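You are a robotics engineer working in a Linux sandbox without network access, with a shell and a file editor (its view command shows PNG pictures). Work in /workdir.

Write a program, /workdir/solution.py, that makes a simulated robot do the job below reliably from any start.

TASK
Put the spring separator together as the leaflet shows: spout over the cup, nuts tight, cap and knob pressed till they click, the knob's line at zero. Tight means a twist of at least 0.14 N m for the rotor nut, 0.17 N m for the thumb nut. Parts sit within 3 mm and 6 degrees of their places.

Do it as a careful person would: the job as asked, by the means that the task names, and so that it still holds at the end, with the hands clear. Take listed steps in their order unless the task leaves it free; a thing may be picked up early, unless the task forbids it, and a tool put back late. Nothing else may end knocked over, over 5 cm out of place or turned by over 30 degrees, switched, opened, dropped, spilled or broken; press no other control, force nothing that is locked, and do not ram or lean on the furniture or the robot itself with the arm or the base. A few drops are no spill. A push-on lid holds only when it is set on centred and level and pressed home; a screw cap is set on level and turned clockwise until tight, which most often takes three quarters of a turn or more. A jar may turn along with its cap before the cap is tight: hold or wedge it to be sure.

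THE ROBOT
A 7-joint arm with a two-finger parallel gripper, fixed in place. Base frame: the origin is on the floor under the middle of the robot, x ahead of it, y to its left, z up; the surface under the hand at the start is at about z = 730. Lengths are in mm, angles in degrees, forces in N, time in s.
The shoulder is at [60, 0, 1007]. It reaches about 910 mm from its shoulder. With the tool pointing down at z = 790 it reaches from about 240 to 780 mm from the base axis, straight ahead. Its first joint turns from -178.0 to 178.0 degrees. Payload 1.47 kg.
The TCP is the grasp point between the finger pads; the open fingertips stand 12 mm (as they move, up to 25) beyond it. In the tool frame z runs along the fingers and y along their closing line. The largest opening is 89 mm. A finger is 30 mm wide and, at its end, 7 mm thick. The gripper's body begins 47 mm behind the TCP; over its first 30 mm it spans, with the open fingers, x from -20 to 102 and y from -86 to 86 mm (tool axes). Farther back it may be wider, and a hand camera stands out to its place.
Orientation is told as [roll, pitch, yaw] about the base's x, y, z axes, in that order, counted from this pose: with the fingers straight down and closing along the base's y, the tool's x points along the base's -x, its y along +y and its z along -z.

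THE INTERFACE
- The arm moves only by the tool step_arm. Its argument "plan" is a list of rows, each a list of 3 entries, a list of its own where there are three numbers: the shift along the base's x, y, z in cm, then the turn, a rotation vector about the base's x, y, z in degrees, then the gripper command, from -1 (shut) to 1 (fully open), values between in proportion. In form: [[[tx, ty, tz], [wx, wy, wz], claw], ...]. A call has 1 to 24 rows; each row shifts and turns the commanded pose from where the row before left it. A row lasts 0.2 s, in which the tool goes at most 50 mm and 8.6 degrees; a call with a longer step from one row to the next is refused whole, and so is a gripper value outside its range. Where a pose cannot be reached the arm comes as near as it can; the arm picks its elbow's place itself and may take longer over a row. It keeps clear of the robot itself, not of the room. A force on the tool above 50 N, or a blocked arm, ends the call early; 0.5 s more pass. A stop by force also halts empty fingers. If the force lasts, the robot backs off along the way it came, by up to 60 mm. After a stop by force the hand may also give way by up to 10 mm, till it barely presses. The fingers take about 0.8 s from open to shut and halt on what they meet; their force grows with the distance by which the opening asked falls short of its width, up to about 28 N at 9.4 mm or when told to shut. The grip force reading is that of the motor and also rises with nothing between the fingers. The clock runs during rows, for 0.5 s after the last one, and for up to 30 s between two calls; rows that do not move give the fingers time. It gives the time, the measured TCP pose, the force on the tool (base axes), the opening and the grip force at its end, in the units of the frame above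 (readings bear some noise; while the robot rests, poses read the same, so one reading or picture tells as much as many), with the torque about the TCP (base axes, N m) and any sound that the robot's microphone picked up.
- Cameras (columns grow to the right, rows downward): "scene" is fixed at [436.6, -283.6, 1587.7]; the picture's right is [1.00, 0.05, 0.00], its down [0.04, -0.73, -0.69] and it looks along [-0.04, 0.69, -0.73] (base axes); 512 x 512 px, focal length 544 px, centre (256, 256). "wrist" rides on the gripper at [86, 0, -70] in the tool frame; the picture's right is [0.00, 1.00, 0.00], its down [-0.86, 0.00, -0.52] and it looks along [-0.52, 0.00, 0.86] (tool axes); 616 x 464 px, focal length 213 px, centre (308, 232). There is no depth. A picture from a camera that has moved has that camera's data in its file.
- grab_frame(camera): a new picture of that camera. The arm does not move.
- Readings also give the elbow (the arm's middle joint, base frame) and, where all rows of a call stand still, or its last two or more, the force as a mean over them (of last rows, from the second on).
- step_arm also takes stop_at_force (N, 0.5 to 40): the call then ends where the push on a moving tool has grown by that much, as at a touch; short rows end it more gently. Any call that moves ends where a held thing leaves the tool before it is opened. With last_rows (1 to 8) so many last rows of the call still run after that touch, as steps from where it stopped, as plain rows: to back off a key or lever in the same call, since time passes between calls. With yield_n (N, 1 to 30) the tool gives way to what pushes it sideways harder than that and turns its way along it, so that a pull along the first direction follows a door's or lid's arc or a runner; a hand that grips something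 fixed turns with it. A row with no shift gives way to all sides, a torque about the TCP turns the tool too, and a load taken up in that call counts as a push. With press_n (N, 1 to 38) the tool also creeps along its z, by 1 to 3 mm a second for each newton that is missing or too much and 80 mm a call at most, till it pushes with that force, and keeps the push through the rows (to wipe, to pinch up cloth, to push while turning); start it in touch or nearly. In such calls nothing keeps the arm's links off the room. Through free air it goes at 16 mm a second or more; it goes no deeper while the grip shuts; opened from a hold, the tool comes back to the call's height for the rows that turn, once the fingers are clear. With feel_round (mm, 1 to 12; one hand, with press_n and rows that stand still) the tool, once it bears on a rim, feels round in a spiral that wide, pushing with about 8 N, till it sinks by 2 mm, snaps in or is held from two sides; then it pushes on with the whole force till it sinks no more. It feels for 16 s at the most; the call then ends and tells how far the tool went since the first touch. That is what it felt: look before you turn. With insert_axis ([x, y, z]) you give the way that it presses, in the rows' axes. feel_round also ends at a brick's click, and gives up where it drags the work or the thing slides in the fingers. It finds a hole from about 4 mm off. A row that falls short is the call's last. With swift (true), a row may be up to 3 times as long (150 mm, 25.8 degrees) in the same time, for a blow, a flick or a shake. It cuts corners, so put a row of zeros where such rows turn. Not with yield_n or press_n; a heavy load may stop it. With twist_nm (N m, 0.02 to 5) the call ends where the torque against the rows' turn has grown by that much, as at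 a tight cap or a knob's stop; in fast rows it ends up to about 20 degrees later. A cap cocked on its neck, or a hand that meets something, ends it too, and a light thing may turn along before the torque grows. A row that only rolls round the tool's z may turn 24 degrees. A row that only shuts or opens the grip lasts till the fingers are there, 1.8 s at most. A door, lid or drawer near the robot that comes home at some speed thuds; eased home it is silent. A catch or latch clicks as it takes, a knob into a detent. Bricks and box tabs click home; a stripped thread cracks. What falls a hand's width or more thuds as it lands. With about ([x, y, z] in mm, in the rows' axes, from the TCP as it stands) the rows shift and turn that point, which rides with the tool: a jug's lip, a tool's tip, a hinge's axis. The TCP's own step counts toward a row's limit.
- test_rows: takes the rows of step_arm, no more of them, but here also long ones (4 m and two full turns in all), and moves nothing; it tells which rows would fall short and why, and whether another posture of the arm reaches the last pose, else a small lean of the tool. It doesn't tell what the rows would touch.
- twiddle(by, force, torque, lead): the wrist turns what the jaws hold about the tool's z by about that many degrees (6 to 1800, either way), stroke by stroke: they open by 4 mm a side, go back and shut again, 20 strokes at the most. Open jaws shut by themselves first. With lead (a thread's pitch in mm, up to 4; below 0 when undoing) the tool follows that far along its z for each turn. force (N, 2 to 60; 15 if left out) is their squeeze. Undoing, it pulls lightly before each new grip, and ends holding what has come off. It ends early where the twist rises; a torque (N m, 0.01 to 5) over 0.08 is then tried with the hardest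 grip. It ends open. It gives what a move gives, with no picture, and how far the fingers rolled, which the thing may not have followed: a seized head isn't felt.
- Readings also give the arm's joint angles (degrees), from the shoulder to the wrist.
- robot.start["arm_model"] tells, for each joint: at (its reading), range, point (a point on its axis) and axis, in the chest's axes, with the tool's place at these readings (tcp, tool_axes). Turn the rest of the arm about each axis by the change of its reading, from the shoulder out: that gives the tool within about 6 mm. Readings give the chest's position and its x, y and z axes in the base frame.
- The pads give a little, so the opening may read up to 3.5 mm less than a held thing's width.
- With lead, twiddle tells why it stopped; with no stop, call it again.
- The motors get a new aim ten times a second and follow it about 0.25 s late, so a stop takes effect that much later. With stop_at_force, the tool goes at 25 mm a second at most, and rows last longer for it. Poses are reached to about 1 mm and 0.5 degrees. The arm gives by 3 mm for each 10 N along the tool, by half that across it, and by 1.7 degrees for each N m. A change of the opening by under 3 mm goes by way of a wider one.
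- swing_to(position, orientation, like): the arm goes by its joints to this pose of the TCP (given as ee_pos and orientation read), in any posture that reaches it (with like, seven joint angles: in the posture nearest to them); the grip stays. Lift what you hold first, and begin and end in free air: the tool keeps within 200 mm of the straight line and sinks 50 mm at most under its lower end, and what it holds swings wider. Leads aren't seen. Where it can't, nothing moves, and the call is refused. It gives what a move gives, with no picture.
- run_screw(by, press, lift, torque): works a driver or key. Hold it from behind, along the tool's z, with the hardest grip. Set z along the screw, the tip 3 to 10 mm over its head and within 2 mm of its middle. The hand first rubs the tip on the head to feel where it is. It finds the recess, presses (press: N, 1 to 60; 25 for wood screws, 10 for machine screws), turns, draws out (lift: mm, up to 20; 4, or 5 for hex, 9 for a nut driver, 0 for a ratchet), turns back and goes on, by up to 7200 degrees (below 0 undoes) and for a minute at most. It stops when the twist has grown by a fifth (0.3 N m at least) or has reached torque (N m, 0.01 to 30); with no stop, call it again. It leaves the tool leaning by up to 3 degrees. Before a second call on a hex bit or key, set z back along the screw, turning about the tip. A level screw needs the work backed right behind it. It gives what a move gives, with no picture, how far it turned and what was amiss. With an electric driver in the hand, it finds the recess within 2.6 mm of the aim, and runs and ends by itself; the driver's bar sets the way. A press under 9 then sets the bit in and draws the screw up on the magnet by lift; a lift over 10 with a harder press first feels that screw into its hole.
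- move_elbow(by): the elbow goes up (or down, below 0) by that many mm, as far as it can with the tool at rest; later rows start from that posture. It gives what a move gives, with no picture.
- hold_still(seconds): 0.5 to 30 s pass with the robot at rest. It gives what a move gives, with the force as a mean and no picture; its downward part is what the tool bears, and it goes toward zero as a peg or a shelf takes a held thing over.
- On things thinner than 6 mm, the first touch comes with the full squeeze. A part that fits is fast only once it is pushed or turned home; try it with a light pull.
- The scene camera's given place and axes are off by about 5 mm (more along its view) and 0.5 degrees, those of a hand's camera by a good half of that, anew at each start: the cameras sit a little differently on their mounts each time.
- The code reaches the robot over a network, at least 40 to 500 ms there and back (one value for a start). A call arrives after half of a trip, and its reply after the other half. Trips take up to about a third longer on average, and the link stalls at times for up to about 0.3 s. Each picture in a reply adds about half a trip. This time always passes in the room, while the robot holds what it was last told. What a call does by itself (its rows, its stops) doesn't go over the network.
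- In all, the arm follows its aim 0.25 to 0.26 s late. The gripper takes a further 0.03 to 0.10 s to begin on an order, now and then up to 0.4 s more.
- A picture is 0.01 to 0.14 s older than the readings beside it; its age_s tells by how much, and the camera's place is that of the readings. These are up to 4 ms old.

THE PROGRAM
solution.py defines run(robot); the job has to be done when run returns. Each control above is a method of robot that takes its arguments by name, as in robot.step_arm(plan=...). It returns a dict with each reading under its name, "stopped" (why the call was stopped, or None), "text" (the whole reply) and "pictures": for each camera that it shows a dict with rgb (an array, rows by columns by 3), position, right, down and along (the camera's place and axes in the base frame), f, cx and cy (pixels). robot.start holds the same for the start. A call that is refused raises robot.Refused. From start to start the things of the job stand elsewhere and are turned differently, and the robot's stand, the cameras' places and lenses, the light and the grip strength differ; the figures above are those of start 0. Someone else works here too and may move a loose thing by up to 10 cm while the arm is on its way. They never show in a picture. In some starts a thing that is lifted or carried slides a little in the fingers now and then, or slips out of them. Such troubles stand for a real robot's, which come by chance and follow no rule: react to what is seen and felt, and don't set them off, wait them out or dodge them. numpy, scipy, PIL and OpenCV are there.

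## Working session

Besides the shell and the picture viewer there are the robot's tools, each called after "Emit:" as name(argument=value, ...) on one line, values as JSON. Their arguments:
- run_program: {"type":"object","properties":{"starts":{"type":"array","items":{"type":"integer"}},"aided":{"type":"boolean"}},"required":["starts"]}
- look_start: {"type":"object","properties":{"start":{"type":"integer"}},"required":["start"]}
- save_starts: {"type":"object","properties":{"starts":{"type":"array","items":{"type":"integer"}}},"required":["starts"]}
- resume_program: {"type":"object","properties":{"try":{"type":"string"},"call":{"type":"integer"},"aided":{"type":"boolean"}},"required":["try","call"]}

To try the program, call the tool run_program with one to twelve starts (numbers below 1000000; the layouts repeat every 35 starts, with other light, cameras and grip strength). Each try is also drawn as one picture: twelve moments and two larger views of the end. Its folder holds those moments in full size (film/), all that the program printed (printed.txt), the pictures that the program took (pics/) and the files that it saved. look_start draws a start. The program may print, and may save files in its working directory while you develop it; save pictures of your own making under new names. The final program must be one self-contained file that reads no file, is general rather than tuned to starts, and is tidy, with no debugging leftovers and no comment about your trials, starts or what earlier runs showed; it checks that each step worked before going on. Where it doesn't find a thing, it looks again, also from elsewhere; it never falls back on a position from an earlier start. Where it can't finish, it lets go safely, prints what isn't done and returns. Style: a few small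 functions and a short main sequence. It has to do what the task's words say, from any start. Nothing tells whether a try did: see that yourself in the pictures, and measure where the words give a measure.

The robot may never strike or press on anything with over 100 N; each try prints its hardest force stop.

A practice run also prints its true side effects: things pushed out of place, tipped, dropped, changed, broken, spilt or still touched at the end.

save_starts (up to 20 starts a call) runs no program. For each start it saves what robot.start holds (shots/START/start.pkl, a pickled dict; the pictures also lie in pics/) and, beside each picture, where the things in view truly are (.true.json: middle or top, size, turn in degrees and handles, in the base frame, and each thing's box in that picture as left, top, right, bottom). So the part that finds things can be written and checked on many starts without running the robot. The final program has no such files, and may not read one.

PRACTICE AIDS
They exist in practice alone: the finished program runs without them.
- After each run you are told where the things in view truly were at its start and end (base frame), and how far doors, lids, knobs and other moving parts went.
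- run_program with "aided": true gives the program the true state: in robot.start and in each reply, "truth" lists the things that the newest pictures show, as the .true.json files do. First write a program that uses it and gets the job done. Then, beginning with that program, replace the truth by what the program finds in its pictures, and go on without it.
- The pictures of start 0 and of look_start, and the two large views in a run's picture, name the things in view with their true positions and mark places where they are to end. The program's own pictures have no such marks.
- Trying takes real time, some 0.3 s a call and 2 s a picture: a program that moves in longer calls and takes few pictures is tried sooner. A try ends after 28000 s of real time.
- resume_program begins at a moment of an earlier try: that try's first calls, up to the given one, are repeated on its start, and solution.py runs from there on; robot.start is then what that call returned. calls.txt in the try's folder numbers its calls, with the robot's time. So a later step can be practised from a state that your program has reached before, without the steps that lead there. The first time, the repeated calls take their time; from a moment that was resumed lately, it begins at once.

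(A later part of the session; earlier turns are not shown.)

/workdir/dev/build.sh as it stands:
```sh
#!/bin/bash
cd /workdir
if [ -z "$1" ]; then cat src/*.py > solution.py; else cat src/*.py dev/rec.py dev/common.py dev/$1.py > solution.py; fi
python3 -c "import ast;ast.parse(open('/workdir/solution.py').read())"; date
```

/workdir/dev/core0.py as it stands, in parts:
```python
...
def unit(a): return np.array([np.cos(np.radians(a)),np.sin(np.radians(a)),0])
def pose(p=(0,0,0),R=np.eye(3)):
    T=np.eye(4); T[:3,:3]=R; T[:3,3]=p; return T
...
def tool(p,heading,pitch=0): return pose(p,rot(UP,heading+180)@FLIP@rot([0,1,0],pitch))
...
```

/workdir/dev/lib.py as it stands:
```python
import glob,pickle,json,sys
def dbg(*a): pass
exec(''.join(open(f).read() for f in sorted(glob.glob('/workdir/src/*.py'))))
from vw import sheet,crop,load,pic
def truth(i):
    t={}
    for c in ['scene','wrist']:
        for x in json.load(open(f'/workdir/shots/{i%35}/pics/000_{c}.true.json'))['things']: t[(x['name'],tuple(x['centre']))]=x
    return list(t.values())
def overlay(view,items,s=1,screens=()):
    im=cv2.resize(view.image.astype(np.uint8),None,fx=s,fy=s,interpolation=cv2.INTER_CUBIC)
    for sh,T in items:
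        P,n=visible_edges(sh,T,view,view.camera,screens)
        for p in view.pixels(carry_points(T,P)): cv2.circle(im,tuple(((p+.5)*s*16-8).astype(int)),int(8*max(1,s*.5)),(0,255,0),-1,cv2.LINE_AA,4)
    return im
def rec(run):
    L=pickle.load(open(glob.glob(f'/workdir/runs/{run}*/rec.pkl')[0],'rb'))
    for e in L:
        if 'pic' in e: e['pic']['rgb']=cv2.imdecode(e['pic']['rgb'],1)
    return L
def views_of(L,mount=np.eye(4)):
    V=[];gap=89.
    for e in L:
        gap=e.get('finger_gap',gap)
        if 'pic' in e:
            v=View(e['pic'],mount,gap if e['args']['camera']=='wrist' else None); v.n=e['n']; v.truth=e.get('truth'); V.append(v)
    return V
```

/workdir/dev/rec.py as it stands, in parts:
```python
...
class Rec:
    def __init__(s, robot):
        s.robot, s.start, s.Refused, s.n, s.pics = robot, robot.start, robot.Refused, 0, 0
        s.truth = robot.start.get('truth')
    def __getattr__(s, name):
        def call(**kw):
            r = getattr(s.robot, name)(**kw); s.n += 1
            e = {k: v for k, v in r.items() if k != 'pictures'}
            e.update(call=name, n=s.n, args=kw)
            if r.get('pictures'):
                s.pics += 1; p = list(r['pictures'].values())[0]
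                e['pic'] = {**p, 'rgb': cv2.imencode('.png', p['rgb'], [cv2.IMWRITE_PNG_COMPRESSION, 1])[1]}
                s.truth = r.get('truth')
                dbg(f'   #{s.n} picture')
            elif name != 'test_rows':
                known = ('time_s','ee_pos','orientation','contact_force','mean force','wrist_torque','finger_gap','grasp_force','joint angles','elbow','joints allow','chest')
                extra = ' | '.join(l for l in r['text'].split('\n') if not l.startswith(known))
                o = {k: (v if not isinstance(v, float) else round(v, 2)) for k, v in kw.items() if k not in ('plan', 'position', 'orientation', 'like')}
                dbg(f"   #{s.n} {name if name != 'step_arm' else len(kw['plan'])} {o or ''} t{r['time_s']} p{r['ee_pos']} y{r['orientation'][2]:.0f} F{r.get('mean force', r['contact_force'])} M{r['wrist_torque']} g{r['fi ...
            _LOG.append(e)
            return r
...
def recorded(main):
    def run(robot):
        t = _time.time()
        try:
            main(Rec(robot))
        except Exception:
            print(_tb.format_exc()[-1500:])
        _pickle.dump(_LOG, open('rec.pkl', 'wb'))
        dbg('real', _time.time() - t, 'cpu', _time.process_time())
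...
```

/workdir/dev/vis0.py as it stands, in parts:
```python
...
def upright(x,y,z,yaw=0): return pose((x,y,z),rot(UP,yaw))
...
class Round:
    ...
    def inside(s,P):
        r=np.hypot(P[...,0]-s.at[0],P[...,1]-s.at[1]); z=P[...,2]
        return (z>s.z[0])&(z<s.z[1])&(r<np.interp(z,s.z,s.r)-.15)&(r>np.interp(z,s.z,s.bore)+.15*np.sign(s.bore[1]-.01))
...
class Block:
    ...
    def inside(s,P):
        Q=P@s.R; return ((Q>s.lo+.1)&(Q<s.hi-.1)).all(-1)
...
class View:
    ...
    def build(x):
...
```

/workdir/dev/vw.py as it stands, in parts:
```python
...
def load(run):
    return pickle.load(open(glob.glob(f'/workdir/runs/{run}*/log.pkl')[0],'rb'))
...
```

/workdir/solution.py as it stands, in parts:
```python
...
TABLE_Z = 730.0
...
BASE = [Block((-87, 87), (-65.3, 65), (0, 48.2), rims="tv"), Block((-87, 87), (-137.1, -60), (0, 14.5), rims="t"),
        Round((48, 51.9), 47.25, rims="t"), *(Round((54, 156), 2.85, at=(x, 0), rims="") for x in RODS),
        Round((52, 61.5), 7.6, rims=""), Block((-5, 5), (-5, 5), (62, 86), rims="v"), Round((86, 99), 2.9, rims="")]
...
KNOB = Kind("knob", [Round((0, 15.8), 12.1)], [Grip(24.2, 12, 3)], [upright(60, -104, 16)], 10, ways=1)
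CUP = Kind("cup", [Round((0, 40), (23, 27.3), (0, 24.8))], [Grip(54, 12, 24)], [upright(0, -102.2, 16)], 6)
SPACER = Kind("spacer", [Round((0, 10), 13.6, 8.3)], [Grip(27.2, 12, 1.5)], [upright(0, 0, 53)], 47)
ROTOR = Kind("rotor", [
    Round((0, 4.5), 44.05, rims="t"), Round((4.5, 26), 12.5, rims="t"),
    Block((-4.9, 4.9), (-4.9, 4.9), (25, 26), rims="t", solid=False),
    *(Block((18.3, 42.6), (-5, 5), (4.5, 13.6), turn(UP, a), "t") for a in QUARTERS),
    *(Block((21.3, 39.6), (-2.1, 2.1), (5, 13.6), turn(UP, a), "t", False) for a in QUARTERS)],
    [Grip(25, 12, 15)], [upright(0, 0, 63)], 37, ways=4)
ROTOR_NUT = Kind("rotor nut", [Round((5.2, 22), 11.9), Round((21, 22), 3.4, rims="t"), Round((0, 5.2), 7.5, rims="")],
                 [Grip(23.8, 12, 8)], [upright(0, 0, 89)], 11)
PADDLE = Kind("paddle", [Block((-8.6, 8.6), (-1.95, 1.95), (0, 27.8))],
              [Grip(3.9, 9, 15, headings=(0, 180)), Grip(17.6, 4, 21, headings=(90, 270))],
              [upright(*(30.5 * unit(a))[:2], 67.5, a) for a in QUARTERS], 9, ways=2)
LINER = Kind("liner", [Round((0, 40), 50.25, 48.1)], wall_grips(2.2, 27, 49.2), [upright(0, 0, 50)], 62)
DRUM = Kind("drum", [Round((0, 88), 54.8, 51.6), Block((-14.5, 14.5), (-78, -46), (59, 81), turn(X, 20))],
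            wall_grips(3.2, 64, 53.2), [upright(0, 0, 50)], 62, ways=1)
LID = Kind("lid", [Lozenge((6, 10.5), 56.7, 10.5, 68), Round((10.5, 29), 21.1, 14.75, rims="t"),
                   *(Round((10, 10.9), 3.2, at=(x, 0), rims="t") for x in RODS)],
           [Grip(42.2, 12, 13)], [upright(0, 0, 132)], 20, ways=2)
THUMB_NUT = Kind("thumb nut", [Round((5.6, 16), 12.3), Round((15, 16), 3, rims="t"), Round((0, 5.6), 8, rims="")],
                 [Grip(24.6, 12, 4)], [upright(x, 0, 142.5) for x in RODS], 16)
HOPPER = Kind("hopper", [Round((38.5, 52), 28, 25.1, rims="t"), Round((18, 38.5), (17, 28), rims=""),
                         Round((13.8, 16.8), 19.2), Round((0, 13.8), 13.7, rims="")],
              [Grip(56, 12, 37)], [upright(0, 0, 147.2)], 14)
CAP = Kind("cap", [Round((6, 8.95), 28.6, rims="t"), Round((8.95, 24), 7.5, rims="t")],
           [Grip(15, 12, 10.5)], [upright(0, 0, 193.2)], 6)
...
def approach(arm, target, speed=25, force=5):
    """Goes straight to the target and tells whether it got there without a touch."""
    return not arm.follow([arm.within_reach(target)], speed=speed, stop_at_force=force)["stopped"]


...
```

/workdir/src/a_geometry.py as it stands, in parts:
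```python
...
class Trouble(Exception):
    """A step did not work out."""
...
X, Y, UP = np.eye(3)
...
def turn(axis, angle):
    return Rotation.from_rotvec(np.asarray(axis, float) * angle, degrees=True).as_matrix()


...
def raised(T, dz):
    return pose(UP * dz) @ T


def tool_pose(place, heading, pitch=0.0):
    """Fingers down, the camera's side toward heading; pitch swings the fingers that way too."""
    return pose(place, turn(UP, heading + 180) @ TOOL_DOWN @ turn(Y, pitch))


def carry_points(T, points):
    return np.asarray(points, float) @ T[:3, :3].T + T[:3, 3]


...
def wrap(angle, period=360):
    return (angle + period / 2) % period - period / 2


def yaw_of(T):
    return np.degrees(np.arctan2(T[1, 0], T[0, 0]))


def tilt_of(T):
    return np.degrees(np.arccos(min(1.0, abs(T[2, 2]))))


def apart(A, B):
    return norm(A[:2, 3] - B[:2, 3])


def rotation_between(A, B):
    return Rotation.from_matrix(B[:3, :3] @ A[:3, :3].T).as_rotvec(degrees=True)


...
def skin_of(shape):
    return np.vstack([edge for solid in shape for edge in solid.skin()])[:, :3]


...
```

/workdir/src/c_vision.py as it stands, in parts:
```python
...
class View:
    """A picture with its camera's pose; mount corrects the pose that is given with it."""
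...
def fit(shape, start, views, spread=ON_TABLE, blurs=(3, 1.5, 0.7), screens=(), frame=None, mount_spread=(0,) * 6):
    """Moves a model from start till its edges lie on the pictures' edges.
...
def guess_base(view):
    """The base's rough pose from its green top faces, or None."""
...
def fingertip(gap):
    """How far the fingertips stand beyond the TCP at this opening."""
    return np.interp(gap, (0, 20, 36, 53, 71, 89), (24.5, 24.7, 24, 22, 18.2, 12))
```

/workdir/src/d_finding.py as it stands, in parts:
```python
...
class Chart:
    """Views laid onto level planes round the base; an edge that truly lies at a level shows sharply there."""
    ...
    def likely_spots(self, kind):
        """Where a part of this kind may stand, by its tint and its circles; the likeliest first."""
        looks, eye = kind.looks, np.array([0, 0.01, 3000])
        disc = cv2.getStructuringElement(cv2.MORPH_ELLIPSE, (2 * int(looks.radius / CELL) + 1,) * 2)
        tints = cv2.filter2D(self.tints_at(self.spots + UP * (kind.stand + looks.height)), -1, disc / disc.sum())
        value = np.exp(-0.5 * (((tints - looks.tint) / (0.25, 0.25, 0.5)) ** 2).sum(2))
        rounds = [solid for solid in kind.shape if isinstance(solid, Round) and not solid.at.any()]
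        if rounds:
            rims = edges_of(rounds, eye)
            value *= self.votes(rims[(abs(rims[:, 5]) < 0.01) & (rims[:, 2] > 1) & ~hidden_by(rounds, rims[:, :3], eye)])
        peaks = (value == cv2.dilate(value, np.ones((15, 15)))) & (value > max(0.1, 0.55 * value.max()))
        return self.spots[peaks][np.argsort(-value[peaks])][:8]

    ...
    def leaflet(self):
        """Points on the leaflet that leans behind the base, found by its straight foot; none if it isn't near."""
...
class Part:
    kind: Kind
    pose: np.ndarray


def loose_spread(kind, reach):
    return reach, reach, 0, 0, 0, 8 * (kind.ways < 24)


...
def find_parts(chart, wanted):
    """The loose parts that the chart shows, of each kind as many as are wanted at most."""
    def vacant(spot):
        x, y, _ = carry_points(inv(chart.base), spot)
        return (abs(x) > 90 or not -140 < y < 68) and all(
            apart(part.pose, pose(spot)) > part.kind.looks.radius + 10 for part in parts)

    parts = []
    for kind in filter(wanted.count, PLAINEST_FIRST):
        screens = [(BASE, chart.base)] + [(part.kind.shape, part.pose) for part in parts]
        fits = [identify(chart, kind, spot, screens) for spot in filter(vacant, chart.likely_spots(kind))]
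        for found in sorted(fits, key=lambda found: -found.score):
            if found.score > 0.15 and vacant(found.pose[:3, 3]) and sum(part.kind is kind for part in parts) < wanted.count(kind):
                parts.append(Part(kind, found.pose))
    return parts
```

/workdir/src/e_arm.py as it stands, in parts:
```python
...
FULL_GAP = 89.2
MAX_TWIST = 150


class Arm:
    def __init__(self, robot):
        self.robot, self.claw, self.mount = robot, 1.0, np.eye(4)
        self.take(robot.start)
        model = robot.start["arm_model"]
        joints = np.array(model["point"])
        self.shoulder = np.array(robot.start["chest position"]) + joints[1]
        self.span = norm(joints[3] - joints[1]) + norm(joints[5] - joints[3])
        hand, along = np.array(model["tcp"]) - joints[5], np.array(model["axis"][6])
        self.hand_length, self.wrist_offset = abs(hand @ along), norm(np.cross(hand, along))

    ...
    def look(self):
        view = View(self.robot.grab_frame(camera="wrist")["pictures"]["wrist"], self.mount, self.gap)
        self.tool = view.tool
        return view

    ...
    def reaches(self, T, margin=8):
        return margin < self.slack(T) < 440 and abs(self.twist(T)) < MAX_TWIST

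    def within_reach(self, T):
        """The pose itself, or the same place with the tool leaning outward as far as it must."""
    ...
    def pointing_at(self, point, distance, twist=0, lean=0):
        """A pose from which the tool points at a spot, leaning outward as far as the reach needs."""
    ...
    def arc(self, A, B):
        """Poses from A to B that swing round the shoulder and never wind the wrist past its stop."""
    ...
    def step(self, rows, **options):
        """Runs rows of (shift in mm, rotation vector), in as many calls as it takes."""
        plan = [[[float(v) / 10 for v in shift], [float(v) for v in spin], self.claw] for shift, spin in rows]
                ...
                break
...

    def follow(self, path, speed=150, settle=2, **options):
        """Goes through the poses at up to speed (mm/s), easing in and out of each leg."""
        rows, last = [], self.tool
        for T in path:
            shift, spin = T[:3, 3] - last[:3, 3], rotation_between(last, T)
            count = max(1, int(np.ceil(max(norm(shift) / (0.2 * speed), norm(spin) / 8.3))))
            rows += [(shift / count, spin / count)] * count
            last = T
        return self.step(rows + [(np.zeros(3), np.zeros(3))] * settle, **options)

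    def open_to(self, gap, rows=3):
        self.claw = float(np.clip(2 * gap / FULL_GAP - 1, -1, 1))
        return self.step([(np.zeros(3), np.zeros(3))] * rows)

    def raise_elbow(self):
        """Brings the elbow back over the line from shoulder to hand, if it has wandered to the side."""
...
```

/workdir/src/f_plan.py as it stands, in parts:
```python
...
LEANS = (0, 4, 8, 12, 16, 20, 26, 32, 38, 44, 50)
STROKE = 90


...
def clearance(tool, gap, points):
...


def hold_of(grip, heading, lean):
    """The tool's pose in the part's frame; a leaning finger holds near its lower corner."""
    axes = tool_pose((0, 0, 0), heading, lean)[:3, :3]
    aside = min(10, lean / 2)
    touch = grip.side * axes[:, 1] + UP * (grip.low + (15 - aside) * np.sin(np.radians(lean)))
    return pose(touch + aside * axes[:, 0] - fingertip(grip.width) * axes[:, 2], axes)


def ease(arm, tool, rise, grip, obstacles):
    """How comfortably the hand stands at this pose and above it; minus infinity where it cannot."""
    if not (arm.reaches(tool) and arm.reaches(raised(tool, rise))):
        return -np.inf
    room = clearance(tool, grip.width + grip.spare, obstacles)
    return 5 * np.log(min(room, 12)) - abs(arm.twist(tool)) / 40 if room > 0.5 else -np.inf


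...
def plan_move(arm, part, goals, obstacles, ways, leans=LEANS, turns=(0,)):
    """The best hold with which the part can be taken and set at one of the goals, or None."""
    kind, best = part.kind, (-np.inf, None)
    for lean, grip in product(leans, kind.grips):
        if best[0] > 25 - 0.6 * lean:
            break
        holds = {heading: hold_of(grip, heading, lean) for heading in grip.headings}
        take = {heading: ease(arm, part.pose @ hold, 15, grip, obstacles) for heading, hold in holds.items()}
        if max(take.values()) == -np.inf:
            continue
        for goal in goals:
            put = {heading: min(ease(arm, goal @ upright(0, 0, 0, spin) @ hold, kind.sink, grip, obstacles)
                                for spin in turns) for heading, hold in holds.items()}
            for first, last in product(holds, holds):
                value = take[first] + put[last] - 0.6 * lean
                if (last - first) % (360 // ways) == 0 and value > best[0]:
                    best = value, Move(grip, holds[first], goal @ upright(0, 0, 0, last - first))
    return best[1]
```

```bash
cd /workdir; python3 - <<'E'
p='/workdir/src/d_finding.py'; s=open(p).read()
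s=s.replace("0.55 * value.max()","0.3 * value.max()")
s=s.replace('''    kind: Kind
    pose: np.ndarray
''','''    kind: Kind
    pose: np.ndarray
    score: float
''').replace("Part(kind, found.pose)","Part(kind, found.pose, found.score)")
open(p,'w').write(s)

p='/workdir/src/e_arm.py'; s=open(p).read()
s=s.replace('''    def open_to(self, gap, rows=3):
        self.claw = float(np.clip(2 * gap / FULL_GAP - 1, -1, 1))
        return self.step([(np.zeros(3), np.zeros(3))] * rows)
''','''    def approach(self, T, speed=25, force=5):
        """Goes straight to the pose and tells whether it got there without a touch."""
        return not self.follow([self.within_reach(T)], speed, stop_at_force=force)["stopped"]

    def settle_at(self, T):
        """Makes good what the last move fell short of this pose."""
        for _ in range(3):
            if norm(T[:3, 3] - self.tool[:3, 3]) > 0.35 or norm(rotation_between(self.tool, T)) > 0.3:
                self.follow([self.within_reach(T)])

    def open_to(self, gap):
        self.claw = float(np.clip(2 * gap / FULL_GAP - 1, -1, 1))
        self.step([STILL])
''').replace("rows + [(np.zeros(3), np.zeros(3))] * settle","rows + [STILL] * settle").replace("MAX_TWIST = 150\n","MAX_TWIST = 150\nSTILL = (np.zeros(3), np.zeros(3))\n")
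open(p,'w').write(s)

p='/workdir/src/f_plan.py'; s=open(p).read()
i=s.index('def hold_of'); j=s.index('def ease')
s=s[:i]+'''def hold_of(kind, grip, heading, lean):
    """The tool's pose in the part's frame.

    A leaning finger holds near its lower corner; on a wall, the middle of its covered face lies on the wall's tangent.
    """
    axes = tool_pose((0, 0, 0), heading, lean)[:3, :3]
    sin, cos = np.sin(np.radians(lean)), np.cos(np.radians(lean))
    ahead = min(10, lean / 2) * cos
    if grip.side:
        depth = kind.looks.height - grip.low
        ahead = depth * sin / cos / 2 + max(0, 15 * cos - depth * cos / (2 * sin + 1e-6))
    tip = grip.side * axes[:, 1] + ahead * unit(heading) + UP * (grip.low + 15 * sin)
    return pose(tip - fingertip(grip.width) * axes[:, 2], axes)


'''+s[j:]
s=s.replace("hold_of(grip, heading, lean) for","hold_of(kind, grip, heading, lean) for").replace("STROKE = 90\n","")
open(p,'w').write(s)
E
cat > src/g_bench.py <<'E'
# ---------------------------------------------------------------- keeping track of the bench

LOOKOUTS = ((0, -220), (-280, -200), (-280, 20), (0, 0), (260, 40), (260, -190))


class Bench:
    """Where the base and the parts are believed to be, and which seats are still empty."""

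    def __init__(self, base):
        self.base, self.loose, self.built, self.fixtures = base, [], [], []
        self.todo = [(kind, seat) for kind in LEAFLET_ORDER for seat in kind.seats]
        self.leaflet, self.stands = np.zeros((0, 3)), []

    def shapes(self, but=None):
        return ([(BASE, self.base), *self.fixtures] + [(kind.shape, self.base @ seat) for kind, seat in self.built]
                + [(part.kind.shape, part.pose) for part in self.loose if part is not but])

    def skins(self, but=None):
        return np.vstack([carry_points(T, skin_of(shape)) for shape, T in self.shapes(but)])

    def obstacles(self, but=None):
        return np.vstack([self.skins(but), self.leaflet])

    def free_spots(self, part):
        """Places where other parts once stood, or between them, with room enough for this one."""
        room = norm(skin_of(part.kind.shape)[:, :2], axis=1).max() + 15
        obstacles = self.obstacles(part)[:, :2]
        spots = {tuple(((a + b) / 50).round() * 25) for a, b in product(self.stands, self.stands)}
        return [spot for spot in spots if norm(obstacles - spot, axis=1).min() > room
                and not BASE[0].inside(carry_points(inv(self.base), (*spot, TABLE_Z + 5)))]


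def travel(arm, bench, target, held=None):
    """Goes over everything to above the target."""
    low = [(x, 0, 25) for x in (-15, 15)]
    if held:
        low = np.vstack([low, carry_points(inv(held.hold), skin_of(held.part.kind.shape))])
    ceiling = bench.skins(held and held.part)[:, 2].max() + 18
    z = max(T[2, 3] + max(0, ceiling - carry_points(T, low)[:, 2].min()) for T in (arm.tool, target))
    arm.raise_elbow()
    path = arm.arc(raised(arm.tool, z - arm.tool[2, 3]), raised(target, z - target[2, 3]))
    if arm.follow(path, speed=200, stop_at_force=None)["stopped"]:
        raise Trouble(f"the arm was stopped on its way ({arm.reading['stopped']})")


def look_at(arm, bench, point, distance=215, twist=0, lean=16):
    """A view of a point that is given in the base's frame."""
    T = arm.pointing_at(carry_points(bench.base, point), distance, twist, lean)
    travel(arm, bench, T)
    return arm.look()


def track_base(bench, view, screens=()):
    """Follows the base if the view shows that it has shifted; tells whether it is in sight at all."""
    found = fit(BASE, bench.base, [view], (3, 3, 0, 0, 0, 2), (3, 1.5, 0.7), [*bench.shapes()[1:], *screens])
    dbg('base', (inv(bench.base) @ found.pose)[:2, 3], yaw_of(inv(bench.base) @ found.pose), found.score, found.points)
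    if found.score > 0.22 and found.points > 60 and (
            apart(found.pose, bench.base) > 0.8 or abs(yaw_of(inv(bench.base) @ found.pose)) > 0.6):
        bench.base = found.pose
    return found.score > 0.18 or found.points < 60


def find_base(arm, bench):
    for twist in (0, 70, -70):
        view = look_at(arm, bench, (0, 0, 30), 230, twist)
        if not track_base(bench, view):
            guess = guess_base(view)
            if guess is None:
                continue
            bench.base = fit(BASE, guess, [view], blurs=(6, 3, 1.5, 0.7)).pose
        if track_base(bench, view):
            return view
    raise Trouble("the base is not to be seen")


def look_round(arm, bench, twist=0):
    return [look_at(arm, bench, (x, y, 0), twist=twist) for x, y in LOOKOUTS if x or y]


def take_stock(arm, bench, views):
    """Finds the parts that are still loose; while some are missing, looks again from elsewhere."""
    wanted = [kind for kind, _ in bench.todo]
    for twist in (70, -70, None):
        chart = Chart(views, bench.base)
        bench.loose = find_parts(chart, wanted)
        if len(bench.loose) == len(wanted) or twist is None:
            break
        views = views + look_round(arm, bench, twist)
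    paddles = [part.pose for part in bench.loose if part.kind is PADDLE]
    if len(paddles) == len(PADDLE.seats):
        bench.fixtures = [(PADDLE_REST, upright(*np.mean(paddles, 0)[:2, 3], TABLE_Z, yaw_of(paddles[0])))]
    bench.leaflet = chart.leaflet()
    bench.stands += [part.pose[:2, 3] for part in bench.loose]


def survey(arm):
    """Finds the base and the parts, and on the base learns how the hand's camera sits on its mount."""
    base = guess_base(View(arm.robot.start["pictures"]["scene"]))
    bench = Bench(upright(*arm.tool[:2, 3], TABLE_Z) if base is None else base)
    view = look_at(arm, bench, (0, 0, 30), 230)
    base = guess_base(view)
    if base is not None:
        bench.base = fit(BASE, base, [view], blurs=(6, 3, 1.5, 0.7)).pose
    views = [view if track_base(bench, view) else find_base(arm, bench)]
    views += [look_at(arm, bench, (0, -30, 40), 165, twist, lean=0) for twist in (135, 45, -45, -135)]
    views += look_round(arm, bench)
    found = fit(BASE, bench.base, views, (8, 8, 0, 0, 0, 3), (5, 3, 1.5, 0.7, 0.7), mount_spread=(2.5,) * 3 + (0.4,) * 3)
    dbg('calib', found.pose[:3, 3], yaw_of(found.pose), found.score, found.mount[:3, 3], rotation_between(np.eye(4), found.mount))
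    bench.base, arm.mount = found.pose, found.mount
    for view in views:
        view.camera = view.camera @ found.mount
    take_stock(arm, bench, views)
    return bench


E
sed -i 's/, stop_at_force=None//; s/(0, 0), (260, 40)/(260, 40)/; s/ for x, y in LOOKOUTS if x or y/ for x, y in LOOKOUTS/' src/g_bench.py
cat > src/h_handling.py <<'E'
# ---------------------------------------------------------------- handling one part

HOPS = [(1.2 * x, y, 0) for x, y in sorted(
    ((0.9 * (i + j % 2 / 2), 0.8 * j) for i in range(-4, 5) for j in range(-2, 3)), key=lambda p: np.hypot(p[0], 1.4 * p[1]))][1:27]


@dataclass
class Held:
    """A part between the fingers; hold is the tool's pose in the part's frame."""
    part: Part
    grip: Grip
    hold: np.ndarray


def sight_part(bench, part, view):
    found = fit(part.kind.shape, part.pose, [view], loose_spread(part.kind, 3), screens=bench.shapes(part))
    dbg('see', part.kind.name, (inv(part.pose) @ found.pose)[:2, 3], yaw_of(inv(part.pose) @ found.pose), found.score, part.score, found.points)
    if found.score < 0.4 * part.score:
        raise Trouble(f"the {part.kind.name} is not where it was")
    part.pose = found.pose


def grasp(arm, bench, part, move):
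    """Comes down on the part, looking twice on the way, and shuts the fingers on it."""
    kind, grip = part.kind, move.grip
    arm.open_to(grip.width + grip.spare)
    travel(arm, bench, part.pose @ move.hold)
    for height in (skin_of(kind.shape)[:, 2].max() - grip.low + 10, 0):
        sight_part(bench, part, arm.look())
        if not arm.approach(raised(part.pose @ move.hold, height)):
            raise Trouble(f"the hand touched something on its way to the {kind.name}")
    arm.settle_at(part.pose @ move.hold)
    arm.open_to(0)
    dbg('gap', arm.gap, grip.width)
    if not -2.5 < arm.gap - grip.width < 3:
        raise Trouble(f"the fingers missed the {kind.name}")
    view = arm.look()
    hold = inv(part.pose) @ view.tool
    held = Held(part, grip, hold @ pose(Y * (inv(hold) @ move.hold)[1, 3]))
    if grip.side:
        refit_hold(held, view, (0.5, 0.5, 0.5, 1.5, 1.5, 5))
    return held


def refit_hold(held, view, spread):
    """Fits the held part's pose; spread is given at the pads, along and about the tool's axes."""
    found = fit(held.part.kind.shape, view.tool @ inv(held.hold), [view], spread, (3, 2, 1, 0.7),
                frame=view.tool @ pose(UP * (fingertip(held.grip.width) - 5)))
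    dbg('refit', (inv(view.tool) @ found.pose)[:3, 3] - inv(held.hold)[:3, 3], rotation_between(inv(held.hold), inv(view.tool) @ found.pose), found.score, found.points)
    held.hold = inv(found.pose) @ view.tool


def watch_hold(arm, held, view):
    """Checks that the part is still held and follows it if it has slid.

    One picture tells little along the line of sight, so that is left alone unless a slide shows across it.
    """
    kind = held.part.kind
    if arm.gap < held.grip.width - 2.7:
        raise Trouble(f"the {kind.name} has slipped out")
    believed = view.tool @ inv(held.hold)
    sight = carry_points(believed, UP * kind.looks.height) - view.camera[:3, 3]
    sight, closing = sight / norm(sight), view.tool[:3, 1]
    across = np.cross(closing, sight) / norm(np.cross(closing, sight))
    frame = pose(carry_points(view.tool, UP * (fingertip(held.grip.width) - 5)), np.c_[across, np.cross(sight, across), sight])
    found = fit(kind.shape, believed, [view], (4, 0.5, 0, 0, 0, 0), (3, 2, 1, 0.7), frame=frame)
    slide = norm(found.pose[:3, 3] - believed[:3, 3])
    dbg('slide', (inv(frame) @ found.pose @ inv(believed) @ frame)[:2, 3], found.score, found.points)
    if kind is not PADDLE and slide < 1:
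        held.hold = inv(found.pose) @ view.tool
    if slide > 1 or held.grip.side:
        refit_hold(held, view, (3, 0.5, 3, 0.5 + bool(held.grip.side), 3, 2 * (kind.ways < 24)))


def bring_over(arm, bench, held, goal, height):
    """Carries the part to that height above the goal, which is given in the base's frame."""
    if not arm.approach(raised(arm.tool, 12), force=10):
        raise Trouble(f"the {held.part.kind.name} does not come up")
    travel(arm, bench, bench.base @ goal @ held.hold, held)
    for above in (8, 2):
        view = arm.look()
        watch_hold(arm, held, view)
        dbg_truth(arm, bench, held)
        if not track_base(bench, view, [(held.part.kind.shape, view.tool @ inv(held.hold))]):
            raise Trouble("the base is not where it was")
        if not arm.approach(raised(bench.base @ goal @ held.hold, height + above)):
            raise Trouble(f"the {held.part.kind.name} touched something on its way down")


def lower(arm, target):
    """Goes gently down to a little below the target and tells how far above it the hand came to rest."""
    while arm.tool[2, 3] > target[2, 3] - 3:
        if not arm.approach(raised(target, max(arm.tool[2, 3] - target[2, 3] - 18, -5)), speed=6, force=3.5):
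            break
    return arm.tool[2, 3] - target[2, 3]


def insert(arm, target, play=2.0):
    """Lowers the held part till the tool is at the target; where the part bears on a rim, it hops round till it goes in."""
    aim, rim = target, np.inf
    while True:
        arm.settle_at(raised(aim, arm.tool[2, 3] - aim[2, 3]))
        height = lower(arm, aim)
        dbg('lowered', height, (inv(target) @ arm.tool)[:2, 3])
        if height < play:
            return height
        if height < rim - 2:
            rim, middle, hops = height, aim, iter(HOPS)
        hop = next(hops, None)
        if hop is None:
            raise Trouble("it does not go in")
        aim = pose(turn(UP, yaw_of(target)) @ hop) @ middle
        arm.follow([raised(arm.tool, 1.5), raised(aim, height + 1.5)], speed=10)


def press_home(arm):
    for force in (14, 22, 30):
        if "click" in arm.follow([raised(arm.tool, -4 - 0.35 * force)], speed=4, stop_at_force=force)["text"]:
            return
    raise Trouble("no click was heard")


def let_go(arm, grip):
    arm.open_to(grip.width + grip.spare)
    arm.approach(raised(arm.tool, 35))


# ---------------------------------------------------------------- nuts

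SNUG, TIGHT, LEAST_TIGHT = 0.1, 0.25, 0.19


class Nut:
    """A held nut that stands on its thread; the hand swings round it, clockwise as the angle falls."""

    def __init__(self, arm, held, axis, obstacles):
        self.arm, self.grip, self.axis, self.start = arm, held.grip, axis, arm.tool
        self.angle = self.turned = 0.0
        self.first, self.last = (self.limit(way, held.part.kind.thread, obstacles) for way in (1, -1))
        self.first = min(self.first, self.last + 200)
        dbg('range', self.first, self.last)

    def tool_at(self, angle, sunk):
        return pose(self.axis - UP * sunk) @ upright(0, 0, 0, angle) @ pose(-self.axis) @ self.start

    def limit(self, way, thread, obstacles):
        for angle in way * np.arange(0, 200, 5.0):
            T = self.tool_at(angle + 5 * way, thread)
            if not self.arm.reaches(raised(T, thread), 4) or clearance(T, self.grip.width + 7, obstacles) < 0.5:
                break
        return angle

    def swing(self, angle, screwing, **options):
        """Swings the hand to the angle; while screwing, it sinks with the thread."""
        turns = np.linspace(0, self.angle - angle, 2 + int(abs(self.angle - angle) / 8.2))[1:]
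        before = self.angle
        stopped = self.arm.follow([self.tool_at(before - t, PITCH * (self.turned + screwing * t) / 360) for t in turns],
                                  settle=0, **options)["stopped"]
        self.angle = angle + wrap(yaw_of(self.arm.tool) - yaw_of(self.start) - angle)
        self.turned += screwing * (before - self.angle)
        return not stopped

    def regrip(self):
        self.arm.open_to(self.grip.width + 7)
        self.swing(self.first, False)
        self.arm.open_to(0)

    def twist(self):
        """The twist that the nut bears, in N m, as a mean of some readings."""
        lever = (self.arm.tool[:3, 3] - self.axis) / 1000
        readings = [self.arm.reading] + [self.arm.step([STILL]) for _ in range(2)]
        return np.mean([r["wrist_torque"][2] + np.cross(lever, r["contact_force"])[2] for r in readings])

    def tighten(self):
        """Turns on by small steps and tells whether the nut is tight, or so tight that the fingers slip."""
        twists = [0.0]
        while self.angle - 6 > self.last and len(twists) < 12:
            self.swing(self.angle - 6, True)
            twists.append(self.twist())
            dbg('twist', twists[-1], self.turned)
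            if twists[-1] > TIGHT or (len(twists) > 4 and twists[-1] < 0.06):
                break
        return twists[-1] > TIGHT or min(twists[-3:]) > LEAST_TIGHT


def screw_tight(nut, thread):
    while nut.turned < 360 * (thread / PITCH + 4):
        snug = not nut.swing(nut.last, True, twist_nm=SNUG)
        nut.regrip()
        if snug and nut.tighten():
            return
    raise Trouble("it does not get tight")


E
cat > src/i_job.py <<'E'
# ---------------------------------------------------------------- the job

TRIES = 4


def set_down(arm, bench, held, spot):
    """Stands the held part at a pose on the table."""
    goal = inv(bench.base) @ spot
    bring_over(arm, bench, held, goal, held.part.kind.stand + 4)
    insert(arm, spot @ held.hold, play=3)
    let_go(arm, held.grip)
    held.part.pose, arm.held = spot, None


def bring_nearer(arm, bench, part):
    """Moves a part that no one hold can take to its seat to where the hand has more choice."""
    spots = sorted(bench.free_spots(part), key=lambda spot: abs(norm(spot - arm.shoulder[:2]) - 520) + 0.2 * apart(upright(*spot, 0), part.pose))
    move = plan_move(arm, part, [upright(*spot, TABLE_Z) for spot in spots[:3]], bench.obstacles(part), ways=24)
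    if move is None:
        raise Trouble(f"the {part.kind.name} is out of the hand's reach")
    arm.held = grasp(arm, bench, part, move)
    set_down(arm, bench, arm.held, move.goal)


def choose_move(arm, bench, kind, seat):
    """A loose part of this kind and the move that takes it to the seat."""
    parts = [part for part in bench.loose if part.kind is kind]
    if not parts:
        raise Trouble(f"no {kind.name} is to be seen")
    for moved in (False, True):
        for part in parts:
            move = plan_move(arm, part, [bench.base @ seat], bench.obstacles(part), kind.ways,
                             turns=(0, -30, -60) if kind.thread else (0,))
            if move:
                dbg('PLAN', kind.name, tilt_of(move.hold), move.grip.side, move.grip.width, yaw_of(move.hold), arm.twist(part.pose @ move.hold), arm.twist(move.goal @ move.hold))
                return part, move
        if not moved:
            bring_nearer(arm, bench, parts[0])
    raise Trouble(f"no hold takes the {kind.name} to its seat")


def check_seated(arm, bench, part):
    kind, view = part.kind, arm.look()
    found = fit(kind.shape, part.pose, [view], loose_spread(kind, 3), screens=bench.shapes(part))
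    off = inv(part.pose) @ found.pose
    dbg('SEATED', kind.name, off[:2, 3], yaw_of(off), found.score, part.score, found.points)
    dbg_truth(arm, bench, part)


def install(arm, bench, kind, seat):
    """Takes a part of this kind to the seat and fastens it there."""
    part, move = choose_move(arm, bench, kind, seat)
    goal = inv(bench.base) @ move.goal
    held = arm.held = grasp(arm, bench, part, move)
    bring_over(arm, bench, held, goal, kind.sink)
    insert(arm, raised(bench.base @ goal @ held.hold, kind.thread + kind.snap))
    part.pose, arm.held = bench.base @ goal, None
    if kind.snap:
        press_home(arm)
    if kind.thread:
        screw_tight(Nut(arm, held, part.pose[:3, 3], bench.obstacles(part)), kind.thread)
    let_go(arm, held.grip)
    check_seated(arm, bench, part)
    bench.loose.remove(part)


def clear_hand(arm, bench):
    """Puts back what the hand still holds and lifts it clear."""
    held, arm.held = arm.held, None
    if held and arm.gap > held.grip.width - 2.7:
        set_down(arm, bench, held, held.part.pose)
    else:
        arm.open_to(arm.gap + 8)
        arm.approach(raised(arm.tool, 35))


def assemble(arm, bench):
    failures = 0
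    while bench.todo:
        try:
            if failures:
                clear_hand(arm, bench)
                take_stock(arm, bench, [find_base(arm, bench)] + look_round(arm, bench))
            install(arm, bench, *bench.todo[0])
            bench.built.append(bench.todo.pop(0))
            failures = 0
            dbg_checkpoint(arm, bench)
        except Trouble as trouble:
            failures += 1
            print(f"{bench.todo[0][0].name}: {trouble}")
            dbg('TROUBLE', trouble)
            if failures == TRIES:
                return


def run(robot):
    arm = Arm(robot)
    bench = survey(arm)
    dbg_checkpoint(arm, bench)
    assemble(arm, bench)
    clear_hand(arm, bench)
    look_at(arm, bench, (0, -60, 120))
    print("not done: " + ", ".join(kind.name for kind, _ in bench.todo) if bench.todo else "the separator is together")
E
sed -i 's/self.robot, self.claw, self.mount = robot, 1.0, np.eye(4)/self.robot, self.claw, self.mount, self.held = robot, 1.0, np.eye(4), None/' src/e_arm.py
cat > dev/common.py <<'E'
NAMES={'speed knob':KNOB,'catch cup':CUP,'spacer ring':SPACER,'rotor':ROTOR,'rotor nut':ROTOR_NUT,'rotor paddle':PADDLE,'liner ring':LINER,'separator drum':DRUM,'drum lid':LID,'thumb nut':THUMB_NUT,'hopper':HOPPER,'hopper cap':CAP}
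def true_pose(t):
    T=upright(*t['centre'][:2],t['foot_top_z'][0],t['yaw'])
    if t['name']=='separator drum': T=T@pose((0,21.5,0))
    return T
def dbg_truth(arm,bench,x):
    held=isinstance(x,Held); part=x.part if held else x
    P=arm.tool@inv(x.hold) if held else part.pose
    c=[t for t in (arm.robot.truth or []) if NAMES.get(t['name']) is part.kind]
    if c:
        t=min(c,key=lambda t:norm(true_pose(t)[:3,3]-P[:3,3])); T=true_pose(t)
        F=turn(UP,-yaw_of(arm.tool)) if held else inv(bench.base)[:3,:3]
        dbg('   truth-belief' if held else '   TRUTH-seat',F@(T[:3,3]-P[:3,3]),'yaw',round(wrap(t['yaw']-yaw_of(P),360/part.kind.ways),1) if part.kind.ways<24 else '','tilt',t['tilt'],round(tilt_of(P),1))
def dbg_checkpoint(arm,bench):
    ix=lambda k:LEAFLET_ORDER.index(k)
    dbg('CHECKPOINT',len(bench.built),'call',arm.robot.n+arm.robot.offset)
    _pickle.dump(dict(n=arm.robot.n+arm.robot.offset,base=bench.base,mount=arm.mount,claw=arm.claw,done=len(bench.built),loose=[(ix(p.kind),p.pose,p.score) for p in bench.loose],leaflet=bench.leaflet,stands=bench.stands,fix=[T for _,T in bench.fixtures],model=arm.robot.start['arm_model']),open(f'state_{len(bench.built)}.pkl','wb'))
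def restore(robot,path):
    s=_pickle.load(open(path,'rb')); robot.start.setdefault('arm_model',s['model']); robot.offset=s['n']
    arm=Arm(robot); arm.mount,arm.claw=s['mount'],s['claw']; bench=Bench(s['base'])
    bench.loose=[Part(LEAFLET_ORDER[k],T,d) for k,T,d in s['loose']]; bench.leaflet,bench.stands=s['leaflet'],s['stands']
    bench.fixtures=[(PADDLE_REST,T) for T in s['fix']]; bench.built,bench.todo=bench.todo[:s['done']],bench.todo[s['done']:]
    return arm,bench
E
echo 'run=recorded(run)' > dev/full.py
python3 - <<'E'
p='/workdir/dev/rec.py'; s=open(p).read()
s=s.replace("s.truth = robot.start.get('truth')","s.truth, s.offset = robot.start.get('truth'), 0")
s=s.replace("cv2.imencode('.png', p['rgb'], [cv2.IMWRITE_PNG_COMPRESSION, 1])[1]","cv2.imencode('.jpg', p['rgb'], [cv2.IMWRITE_JPEG_QUALITY, 97, cv2.IMWRITE_JPEG_SAMPLING_FACTOR, cv2.IMWRITE_JPEG_SAMPLING_FACTOR_444])[1]")
s=s.replace("            print(_tb.format_exc()[-1500:])","            print(_tb.format_exc()[-900:]); dbg(_tb.format_exc())")
open(p,'w').write(s)
E
python3 -c "import cv2;print(cv2.IMWRITE_JPEG_SAMPLING_FACTOR_444)"; sed -i 's/^def dbg(\*a): pass/def dbg(*a): pass\ndbg_truth=dbg_checkpoint=dbg/' dev/lib.py; dev/build.sh full; python3 -c "
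import sys; sys.path.insert(0,'dev')
from lib import *
print(np.round(HOPS,1)[:,:2].tolist())"
```

```text
1118481
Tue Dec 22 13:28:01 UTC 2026
[[-1.1, 0.0], [1.1, 0.0], [-0.5, -0.8], [-0.5, 0.8], [0.5, -0.8], [0.5, 0.8], [-1.6, -0.8], [-1.6, 0.8], [1.6, -0.8], [1.6, 0.8], [-2.2, 0.0], [2.2, 0.0], [0.0, -1.6], [0.0, 1.6], [-1.1, -1.6], [-1.1, 1.6], [1.1, -1.6], [1.1, 1.6], [-2.7, -0.8], [-2.7, 0.8], [2.7, -0.8], [2.7, 0.8], [-3.2, 0.0], [3.2, 0.0], [-2.2, -1.6], [-2.2, 1.6]]
```

Emit:
run_program(starts=[0,2,11,34], aided=true)

```text
start 0: the program ran to its end; ended at 619 s after 193 calls; force stops 0; side effects: none; picture: runs/010_start0/film.png
truly, at the start (base frame, mm): spacer ring middle [138.0, 445.0, 735.0], turned -168.0 degrees; rotor middle [237.0, 615.0, 743.0], turned -148.0 degrees; rotor paddle middle [323.0, 230.0, 749.0], turned 50.0 degrees; rotor paddle middle [347.0, 209.0, 749.0], turned 50.0 degrees; rotor paddle middle [372.0, 188.0, 749.0], turned 50.0 degrees; rotor paddle middle [396.0, 168.0, 749.0], turned 50.0 degrees; liner ring middle [92.0, 677.0, 750.0], turned 150.0 degrees; catch cup middle [393.0, 306.0, 750.0], turned 94.0 degrees; separator drum middle [188.0, 799.0, 774.0], turned -128.0 degrees; drum lid middle [661.0, 378.0, 744.0], turned 177.0 degrees; hopper middle [584.0, 257.0, 756.0], turned -43.0 degrees; rotor nut middle [31.0, 562.0, 741.0], turned -153.0 degrees; thumb nut middle [487.0, 368.0, 738.0], turned 100.0 degrees; thumb nut middle [507.0, 425.0, 738.0], turned 177.0 degrees; hopper cap middle [483.0, 217.0, 742.0], turned 30.0 degrees; speed knob middle [529.0, 318.0, 738.0], turned -46.0 degrees
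truly, at the end (base frame, mm): spacer ring middle [138.0, 445.0, 735.0], turned -168.0 degrees; rotor middle [237.0, 615.0, 743.0], turned -148.0 degrees; rotor paddle middle [323.0, 230.0, 749.0], turned 50.0 degrees; rotor paddle middle [347.0, 209.0, 749.0], turned 50.0 degrees; rotor paddle middle [372.0, 188.0, 749.0], turned 50.0 degrees; rotor paddle middle [396.0, 168.0, 749.0], turned 50.0 degrees; liner ring middle [92.0, 677.0, 750.0], turned 150.0 degrees; catch cup middle [393.0, 306.0, 750.0], turned 94.0 degrees; separator drum middle [188.0, 799.0, 774.0], turned -128.0 degrees; drum lid middle [661.0, 378.0, 744.0], turned 177.0 degrees; hopper middle [584.0, 257.0, 756.0], turned -43.0 degrees; rotor nut middle [31.0, 562.0, 741.0], turned -153.0 degrees; thumb nut middle [487.0, 368.0, 738.0], turned 100.0 degrees; thumb nut middle [507.0, 425.0, 738.0], turned 177.0 degrees; hopper cap middle [483.0, 217.0, 742.0], turned 30.0 degrees; speed knob middle [372.0, 407.0, 755.0], turned -47.0 degrees
knob: no click was heard
knob: no knob is to be seen
knob: no knob is to be seen
knob: no knob is to be seen
not done: knob, cup, spacer, rotor, rotor nut, paddle, paddle, paddle, paddle, liner, drum, lid, thumb nut, thumb nut, hopper, cap

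start 2: the program ran to its end; ended at 658 s after 224 calls; force stops 0; side effects: none; picture: runs/010_start2/film.png
truly, at the start (base frame, mm): spacer ring middle [309.0, 622.0, 735.0], turned -44.0 degrees; rotor middle [330.0, 429.0, 743.0], turned -138.0 degrees; rotor paddle middle [394.0, 360.0, 749.0], turned 27.0 degrees; rotor paddle middle [408.0, 332.0, 749.0], turned 27.0 degrees; rotor paddle middle [423.0, 303.0, 749.0], turned 27.0 degrees; rotor paddle middle [437.0, 275.0, 749.0], turned 27.0 degrees; liner ring middle [118.0, 704.0, 750.0], turned 87.0 degrees; catch cup middle [464.0, 398.0, 750.0], turned -44.0 degrees; separator drum middle [342.0, 759.0, 774.0], turned -60.0 degrees; drum lid middle [678.0, 514.0, 744.0], turned -26.0 degrees; hopper middle [625.0, 378.0, 756.0], turned -42.0 degrees; rotor nut middle [182.0, 563.0, 741.0], turned 63.0 degrees; thumb nut middle [515.0, 436.0, 738.0], turned -25.0 degrees; thumb nut middle [555.0, 414.0, 738.0], turned -33.0 degrees; hopper cap middle [526.0, 325.0, 742.0], turned -34.0 degrees; speed knob middle [589.0, 281.0, 738.0], turned 169.0 degrees
truly, at the end (base frame, mm): spacer ring middle [309.0, 622.0, 735.0], turned -44.0 degrees; rotor middle [330.0, 429.0, 743.0], turned -138.0 degrees; rotor paddle middle [394.0, 360.0, 749.0], turned 27.0 degrees; rotor paddle middle [408.0, 332.0, 749.0], turned 27.0 degrees; rotor paddle middle [423.0, 303.0, 749.0], turned 27.0 degrees; rotor paddle middle [437.0, 275.0, 749.0], turned 27.0 degrees; liner ring middle [118.0, 704.0, 750.0], turned 87.0 degrees; catch cup middle [464.0, 398.0, 750.0], turned -44.0 degrees; separator drum middle [342.0, 759.0, 774.0], turned -60.0 degrees; drum lid middle [678.0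, 514.0, 744.0], turned -26.0 degrees; hopper middle [625.0, 378.0, 756.0], turned -42.0 degrees; rotor nut middle [182.0, 563.0, 741.0], turned 63.0 degrees; thumb nut middle [515.0, 436.0, 738.0], turned -25.0 degrees; thumb nut middle [555.0, 414.0, 738.0], turned -33.0 degrees; hopper cap middle [526.0, 325.0, 742.0], turned -34.0 degrees; speed knob middle [443.0, 478.0, 756.0], turned -44.0 degrees
knob: no click was heard
knob: no knob is to be seen
knob: no knob is to be seen
knob: no knob is to be seen
not done: knob, cup, spacer, rotor, rotor nut, paddle, paddle, paddle, paddle, liner, drum, lid, thumb nut, thumb nut, hopper, cap

start 11: the program ran to its end; ended at 599 s after 178 calls; force stops 1, the hardest at 51 N; side effects: none; picture: runs/010_start11/film.png
truly, at the start (base frame, mm): spacer ring middle [266.0, 459.0, 735.0], turned -59.0 degrees; rotor middle [367.0, 375.0, 743.0], turned 122.0 degrees; rotor paddle middle [447.0, 281.0, 749.0], turned 35.0 degrees; rotor paddle middle [465.0, 254.0, 749.0], turned 35.0 degrees; rotor paddle middle [483.0, 228.0, 749.0], turned 35.0 degrees; rotor paddle middle [501.0, 201.0, 749.0], turned 35.0 degrees; liner ring middle [296.0, 571.0, 750.0], turned 54.0 degrees; catch cup middle [533.0, 317.0, 750.0], turned 149.0 degrees; separator drum middle [373.0, 754.0, 774.0], turned 177.0 degrees; drum lid middle [773.0, 388.0, 744.0], turned -75.0 degrees; hopper middle [725.0, 240.0, 756.0], turned -27.0 degrees; rotor nut middle [202.0, 542.0, 741.0], turned -125.0 degrees; thumb nut middle [601.0, 340.0, 738.0], turned 81.0 degrees; thumb nut middle [668.0, 461.0, 738.0], turned -47.0 degrees; hopper cap middle [619.0, 251.0, 742.0], turned -45.0 degrees; speed knob middle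 [541.0, 173.0, 738.0], turned -29.0 degrees
truly, at the end (base frame, mm): spacer ring middle [266.0, 459.0, 735.0], turned -59.0 degrees; rotor middle [367.0, 375.0, 743.0], turned 122.0 degrees; rotor paddle middle [447.0, 281.0, 749.0], turned 35.0 degrees; rotor paddle middle [465.0, 254.0, 749.0], turned 35.0 degrees; rotor paddle middle [483.0, 228.0, 749.0], turned 35.0 degrees; rotor paddle middle [501.0, 201.0, 749.0], turned 35.0 degrees; liner ring middle [296.0, 571.0, 750.0], turned 54.0 degrees; catch cup middle [533.0, 317.0, 750.0], turned 149.0 degrees; separator drum middle [373.0, 754.0, 774.0], turned 177.0 degrees; drum lid middle [773.0, 388.0, 744.0], turned -75.0 degrees; hopper middle [725.0, 240.0, 756.0], turned -27.0 degrees; rotor nut middle [202.0, 542.0, 741.0], turned -125.0 degrees; thumb nut middle [601.0, 340.0, 738.0], turned 81.0 degrees; thumb nut middle [668.0, 461.0, 738.0], turned -47.0 degrees; hopper cap middle [619.0, 251.0, 742.0], turned -45.0 degrees; speed knob middle [513.0, 408.0, 755.0], turned -47.0 degrees
knob: no click was heard
knob: no knob is to be seen
knob: no knob is to be seen
knob: no knob is to be seen
not done: knob, cup, spacer, rotor, rotor nut, paddle, paddle, paddle, paddle, liner, drum, lid, thumb nut, thumb nut, hopper, cap

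start 34: the program ran to its end; ended at 528 s after 169 calls; force stops 1, the hardest at 52 N; side effects: none; picture: runs/010_start34/film.png
truly, at the start (base frame, mm): spacer ring middle [260.0, 488.0, 735.0], turned -127.0 degrees; rotor middle [200.0, 583.0, 743.0], turned 13.0 degrees; rotor paddle middle [355.0, 276.0, 749.0], turned 65.0 degrees; rotor paddle middle [384.0, 263.0, 749.0], turned 65.0 degrees; rotor paddle middle [413.0, 249.0, 749.0], turned 65.0 degrees; rotor paddle middle [441.0, 235.0, 749.0], turned 65.0 degrees; liner ring middle [192.0, 805.0, 750.0], turned -108.0 degrees; catch cup middle [494.0, 354.0, 750.0], turned -49.0 degrees; separator drum middle [352.0, 663.0, 774.0], turned -142.0 degrees; drum lid middle [704.0, 451.0, 744.0], turned -153.0 degrees; hopper middle [646.0, 243.0, 756.0], turned -46.0 degrees; rotor nut middle [146.0, 674.0, 741.0], turned -156.0 degrees; thumb nut middle [556.0, 420.0, 738.0], turned 169.0 degrees; thumb nut middle [596.0, 297.0, 738.0], turned -87.0 degrees; hopper cap middle [535.0, 248.0, 742.0], turned -57.0 degrees; speed knob middle [618.0, 348.0, 738.0], turned -25.0 degrees
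truly, at the end (base frame, mm): spacer ring middle [260.0, 488.0, 735.0], turned -127.0 degrees; rotor middle [200.0, 583.0, 743.0], turned 13.0 degrees; rotor paddle middle [355.0, 276.0, 749.0], turned 65.0 degrees; rotor paddle middle [384.0, 263.0, 749.0], turned 65.0 degrees; rotor paddle middle [413.0, 249.0, 749.0], turned 65.0 degrees; rotor paddle middle [441.0, 235.0, 749.0], turned 65.0 degrees; liner ring middle [192.0, 805.0, 750.0], turned -108.0 degrees; catch cup middle [494.0, 354.0, 750.0], turned -49.0 degrees; separator drum middle [352.0, 663.0, 774.0], turned -142.0 degrees; drum lid middle [704.0, 451.0, 744.0], turned -153.0 degrees; hopper middle [646.0, 243.0, 756.0], turned -46.0 degrees; rotor nut middle [146.0, 674.0, 741.0], turned -156.0 degrees; thumb nut middle [556.0, 420.0, 738.0], turned 169.0 degrees; thumb nut middle [596.0, 297.0, 738.0], turned -87.0 degrees; hopper cap middle [535.0, 248.0, 742.0], turned -57.0 degrees; speed knob middle [442.0, 407.0, 754.0], turned -48.0 degrees
knob: the knob is not where it was
knob: no click was heard
knob: no knob is to be seen
knob: no knob is to be seen
not done: knob, cup, spacer, rotor, rotor nut, paddle, paddle, paddle, paddle, liner, drum, lid, thumb nut, thumb nut, hopper, cap
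```

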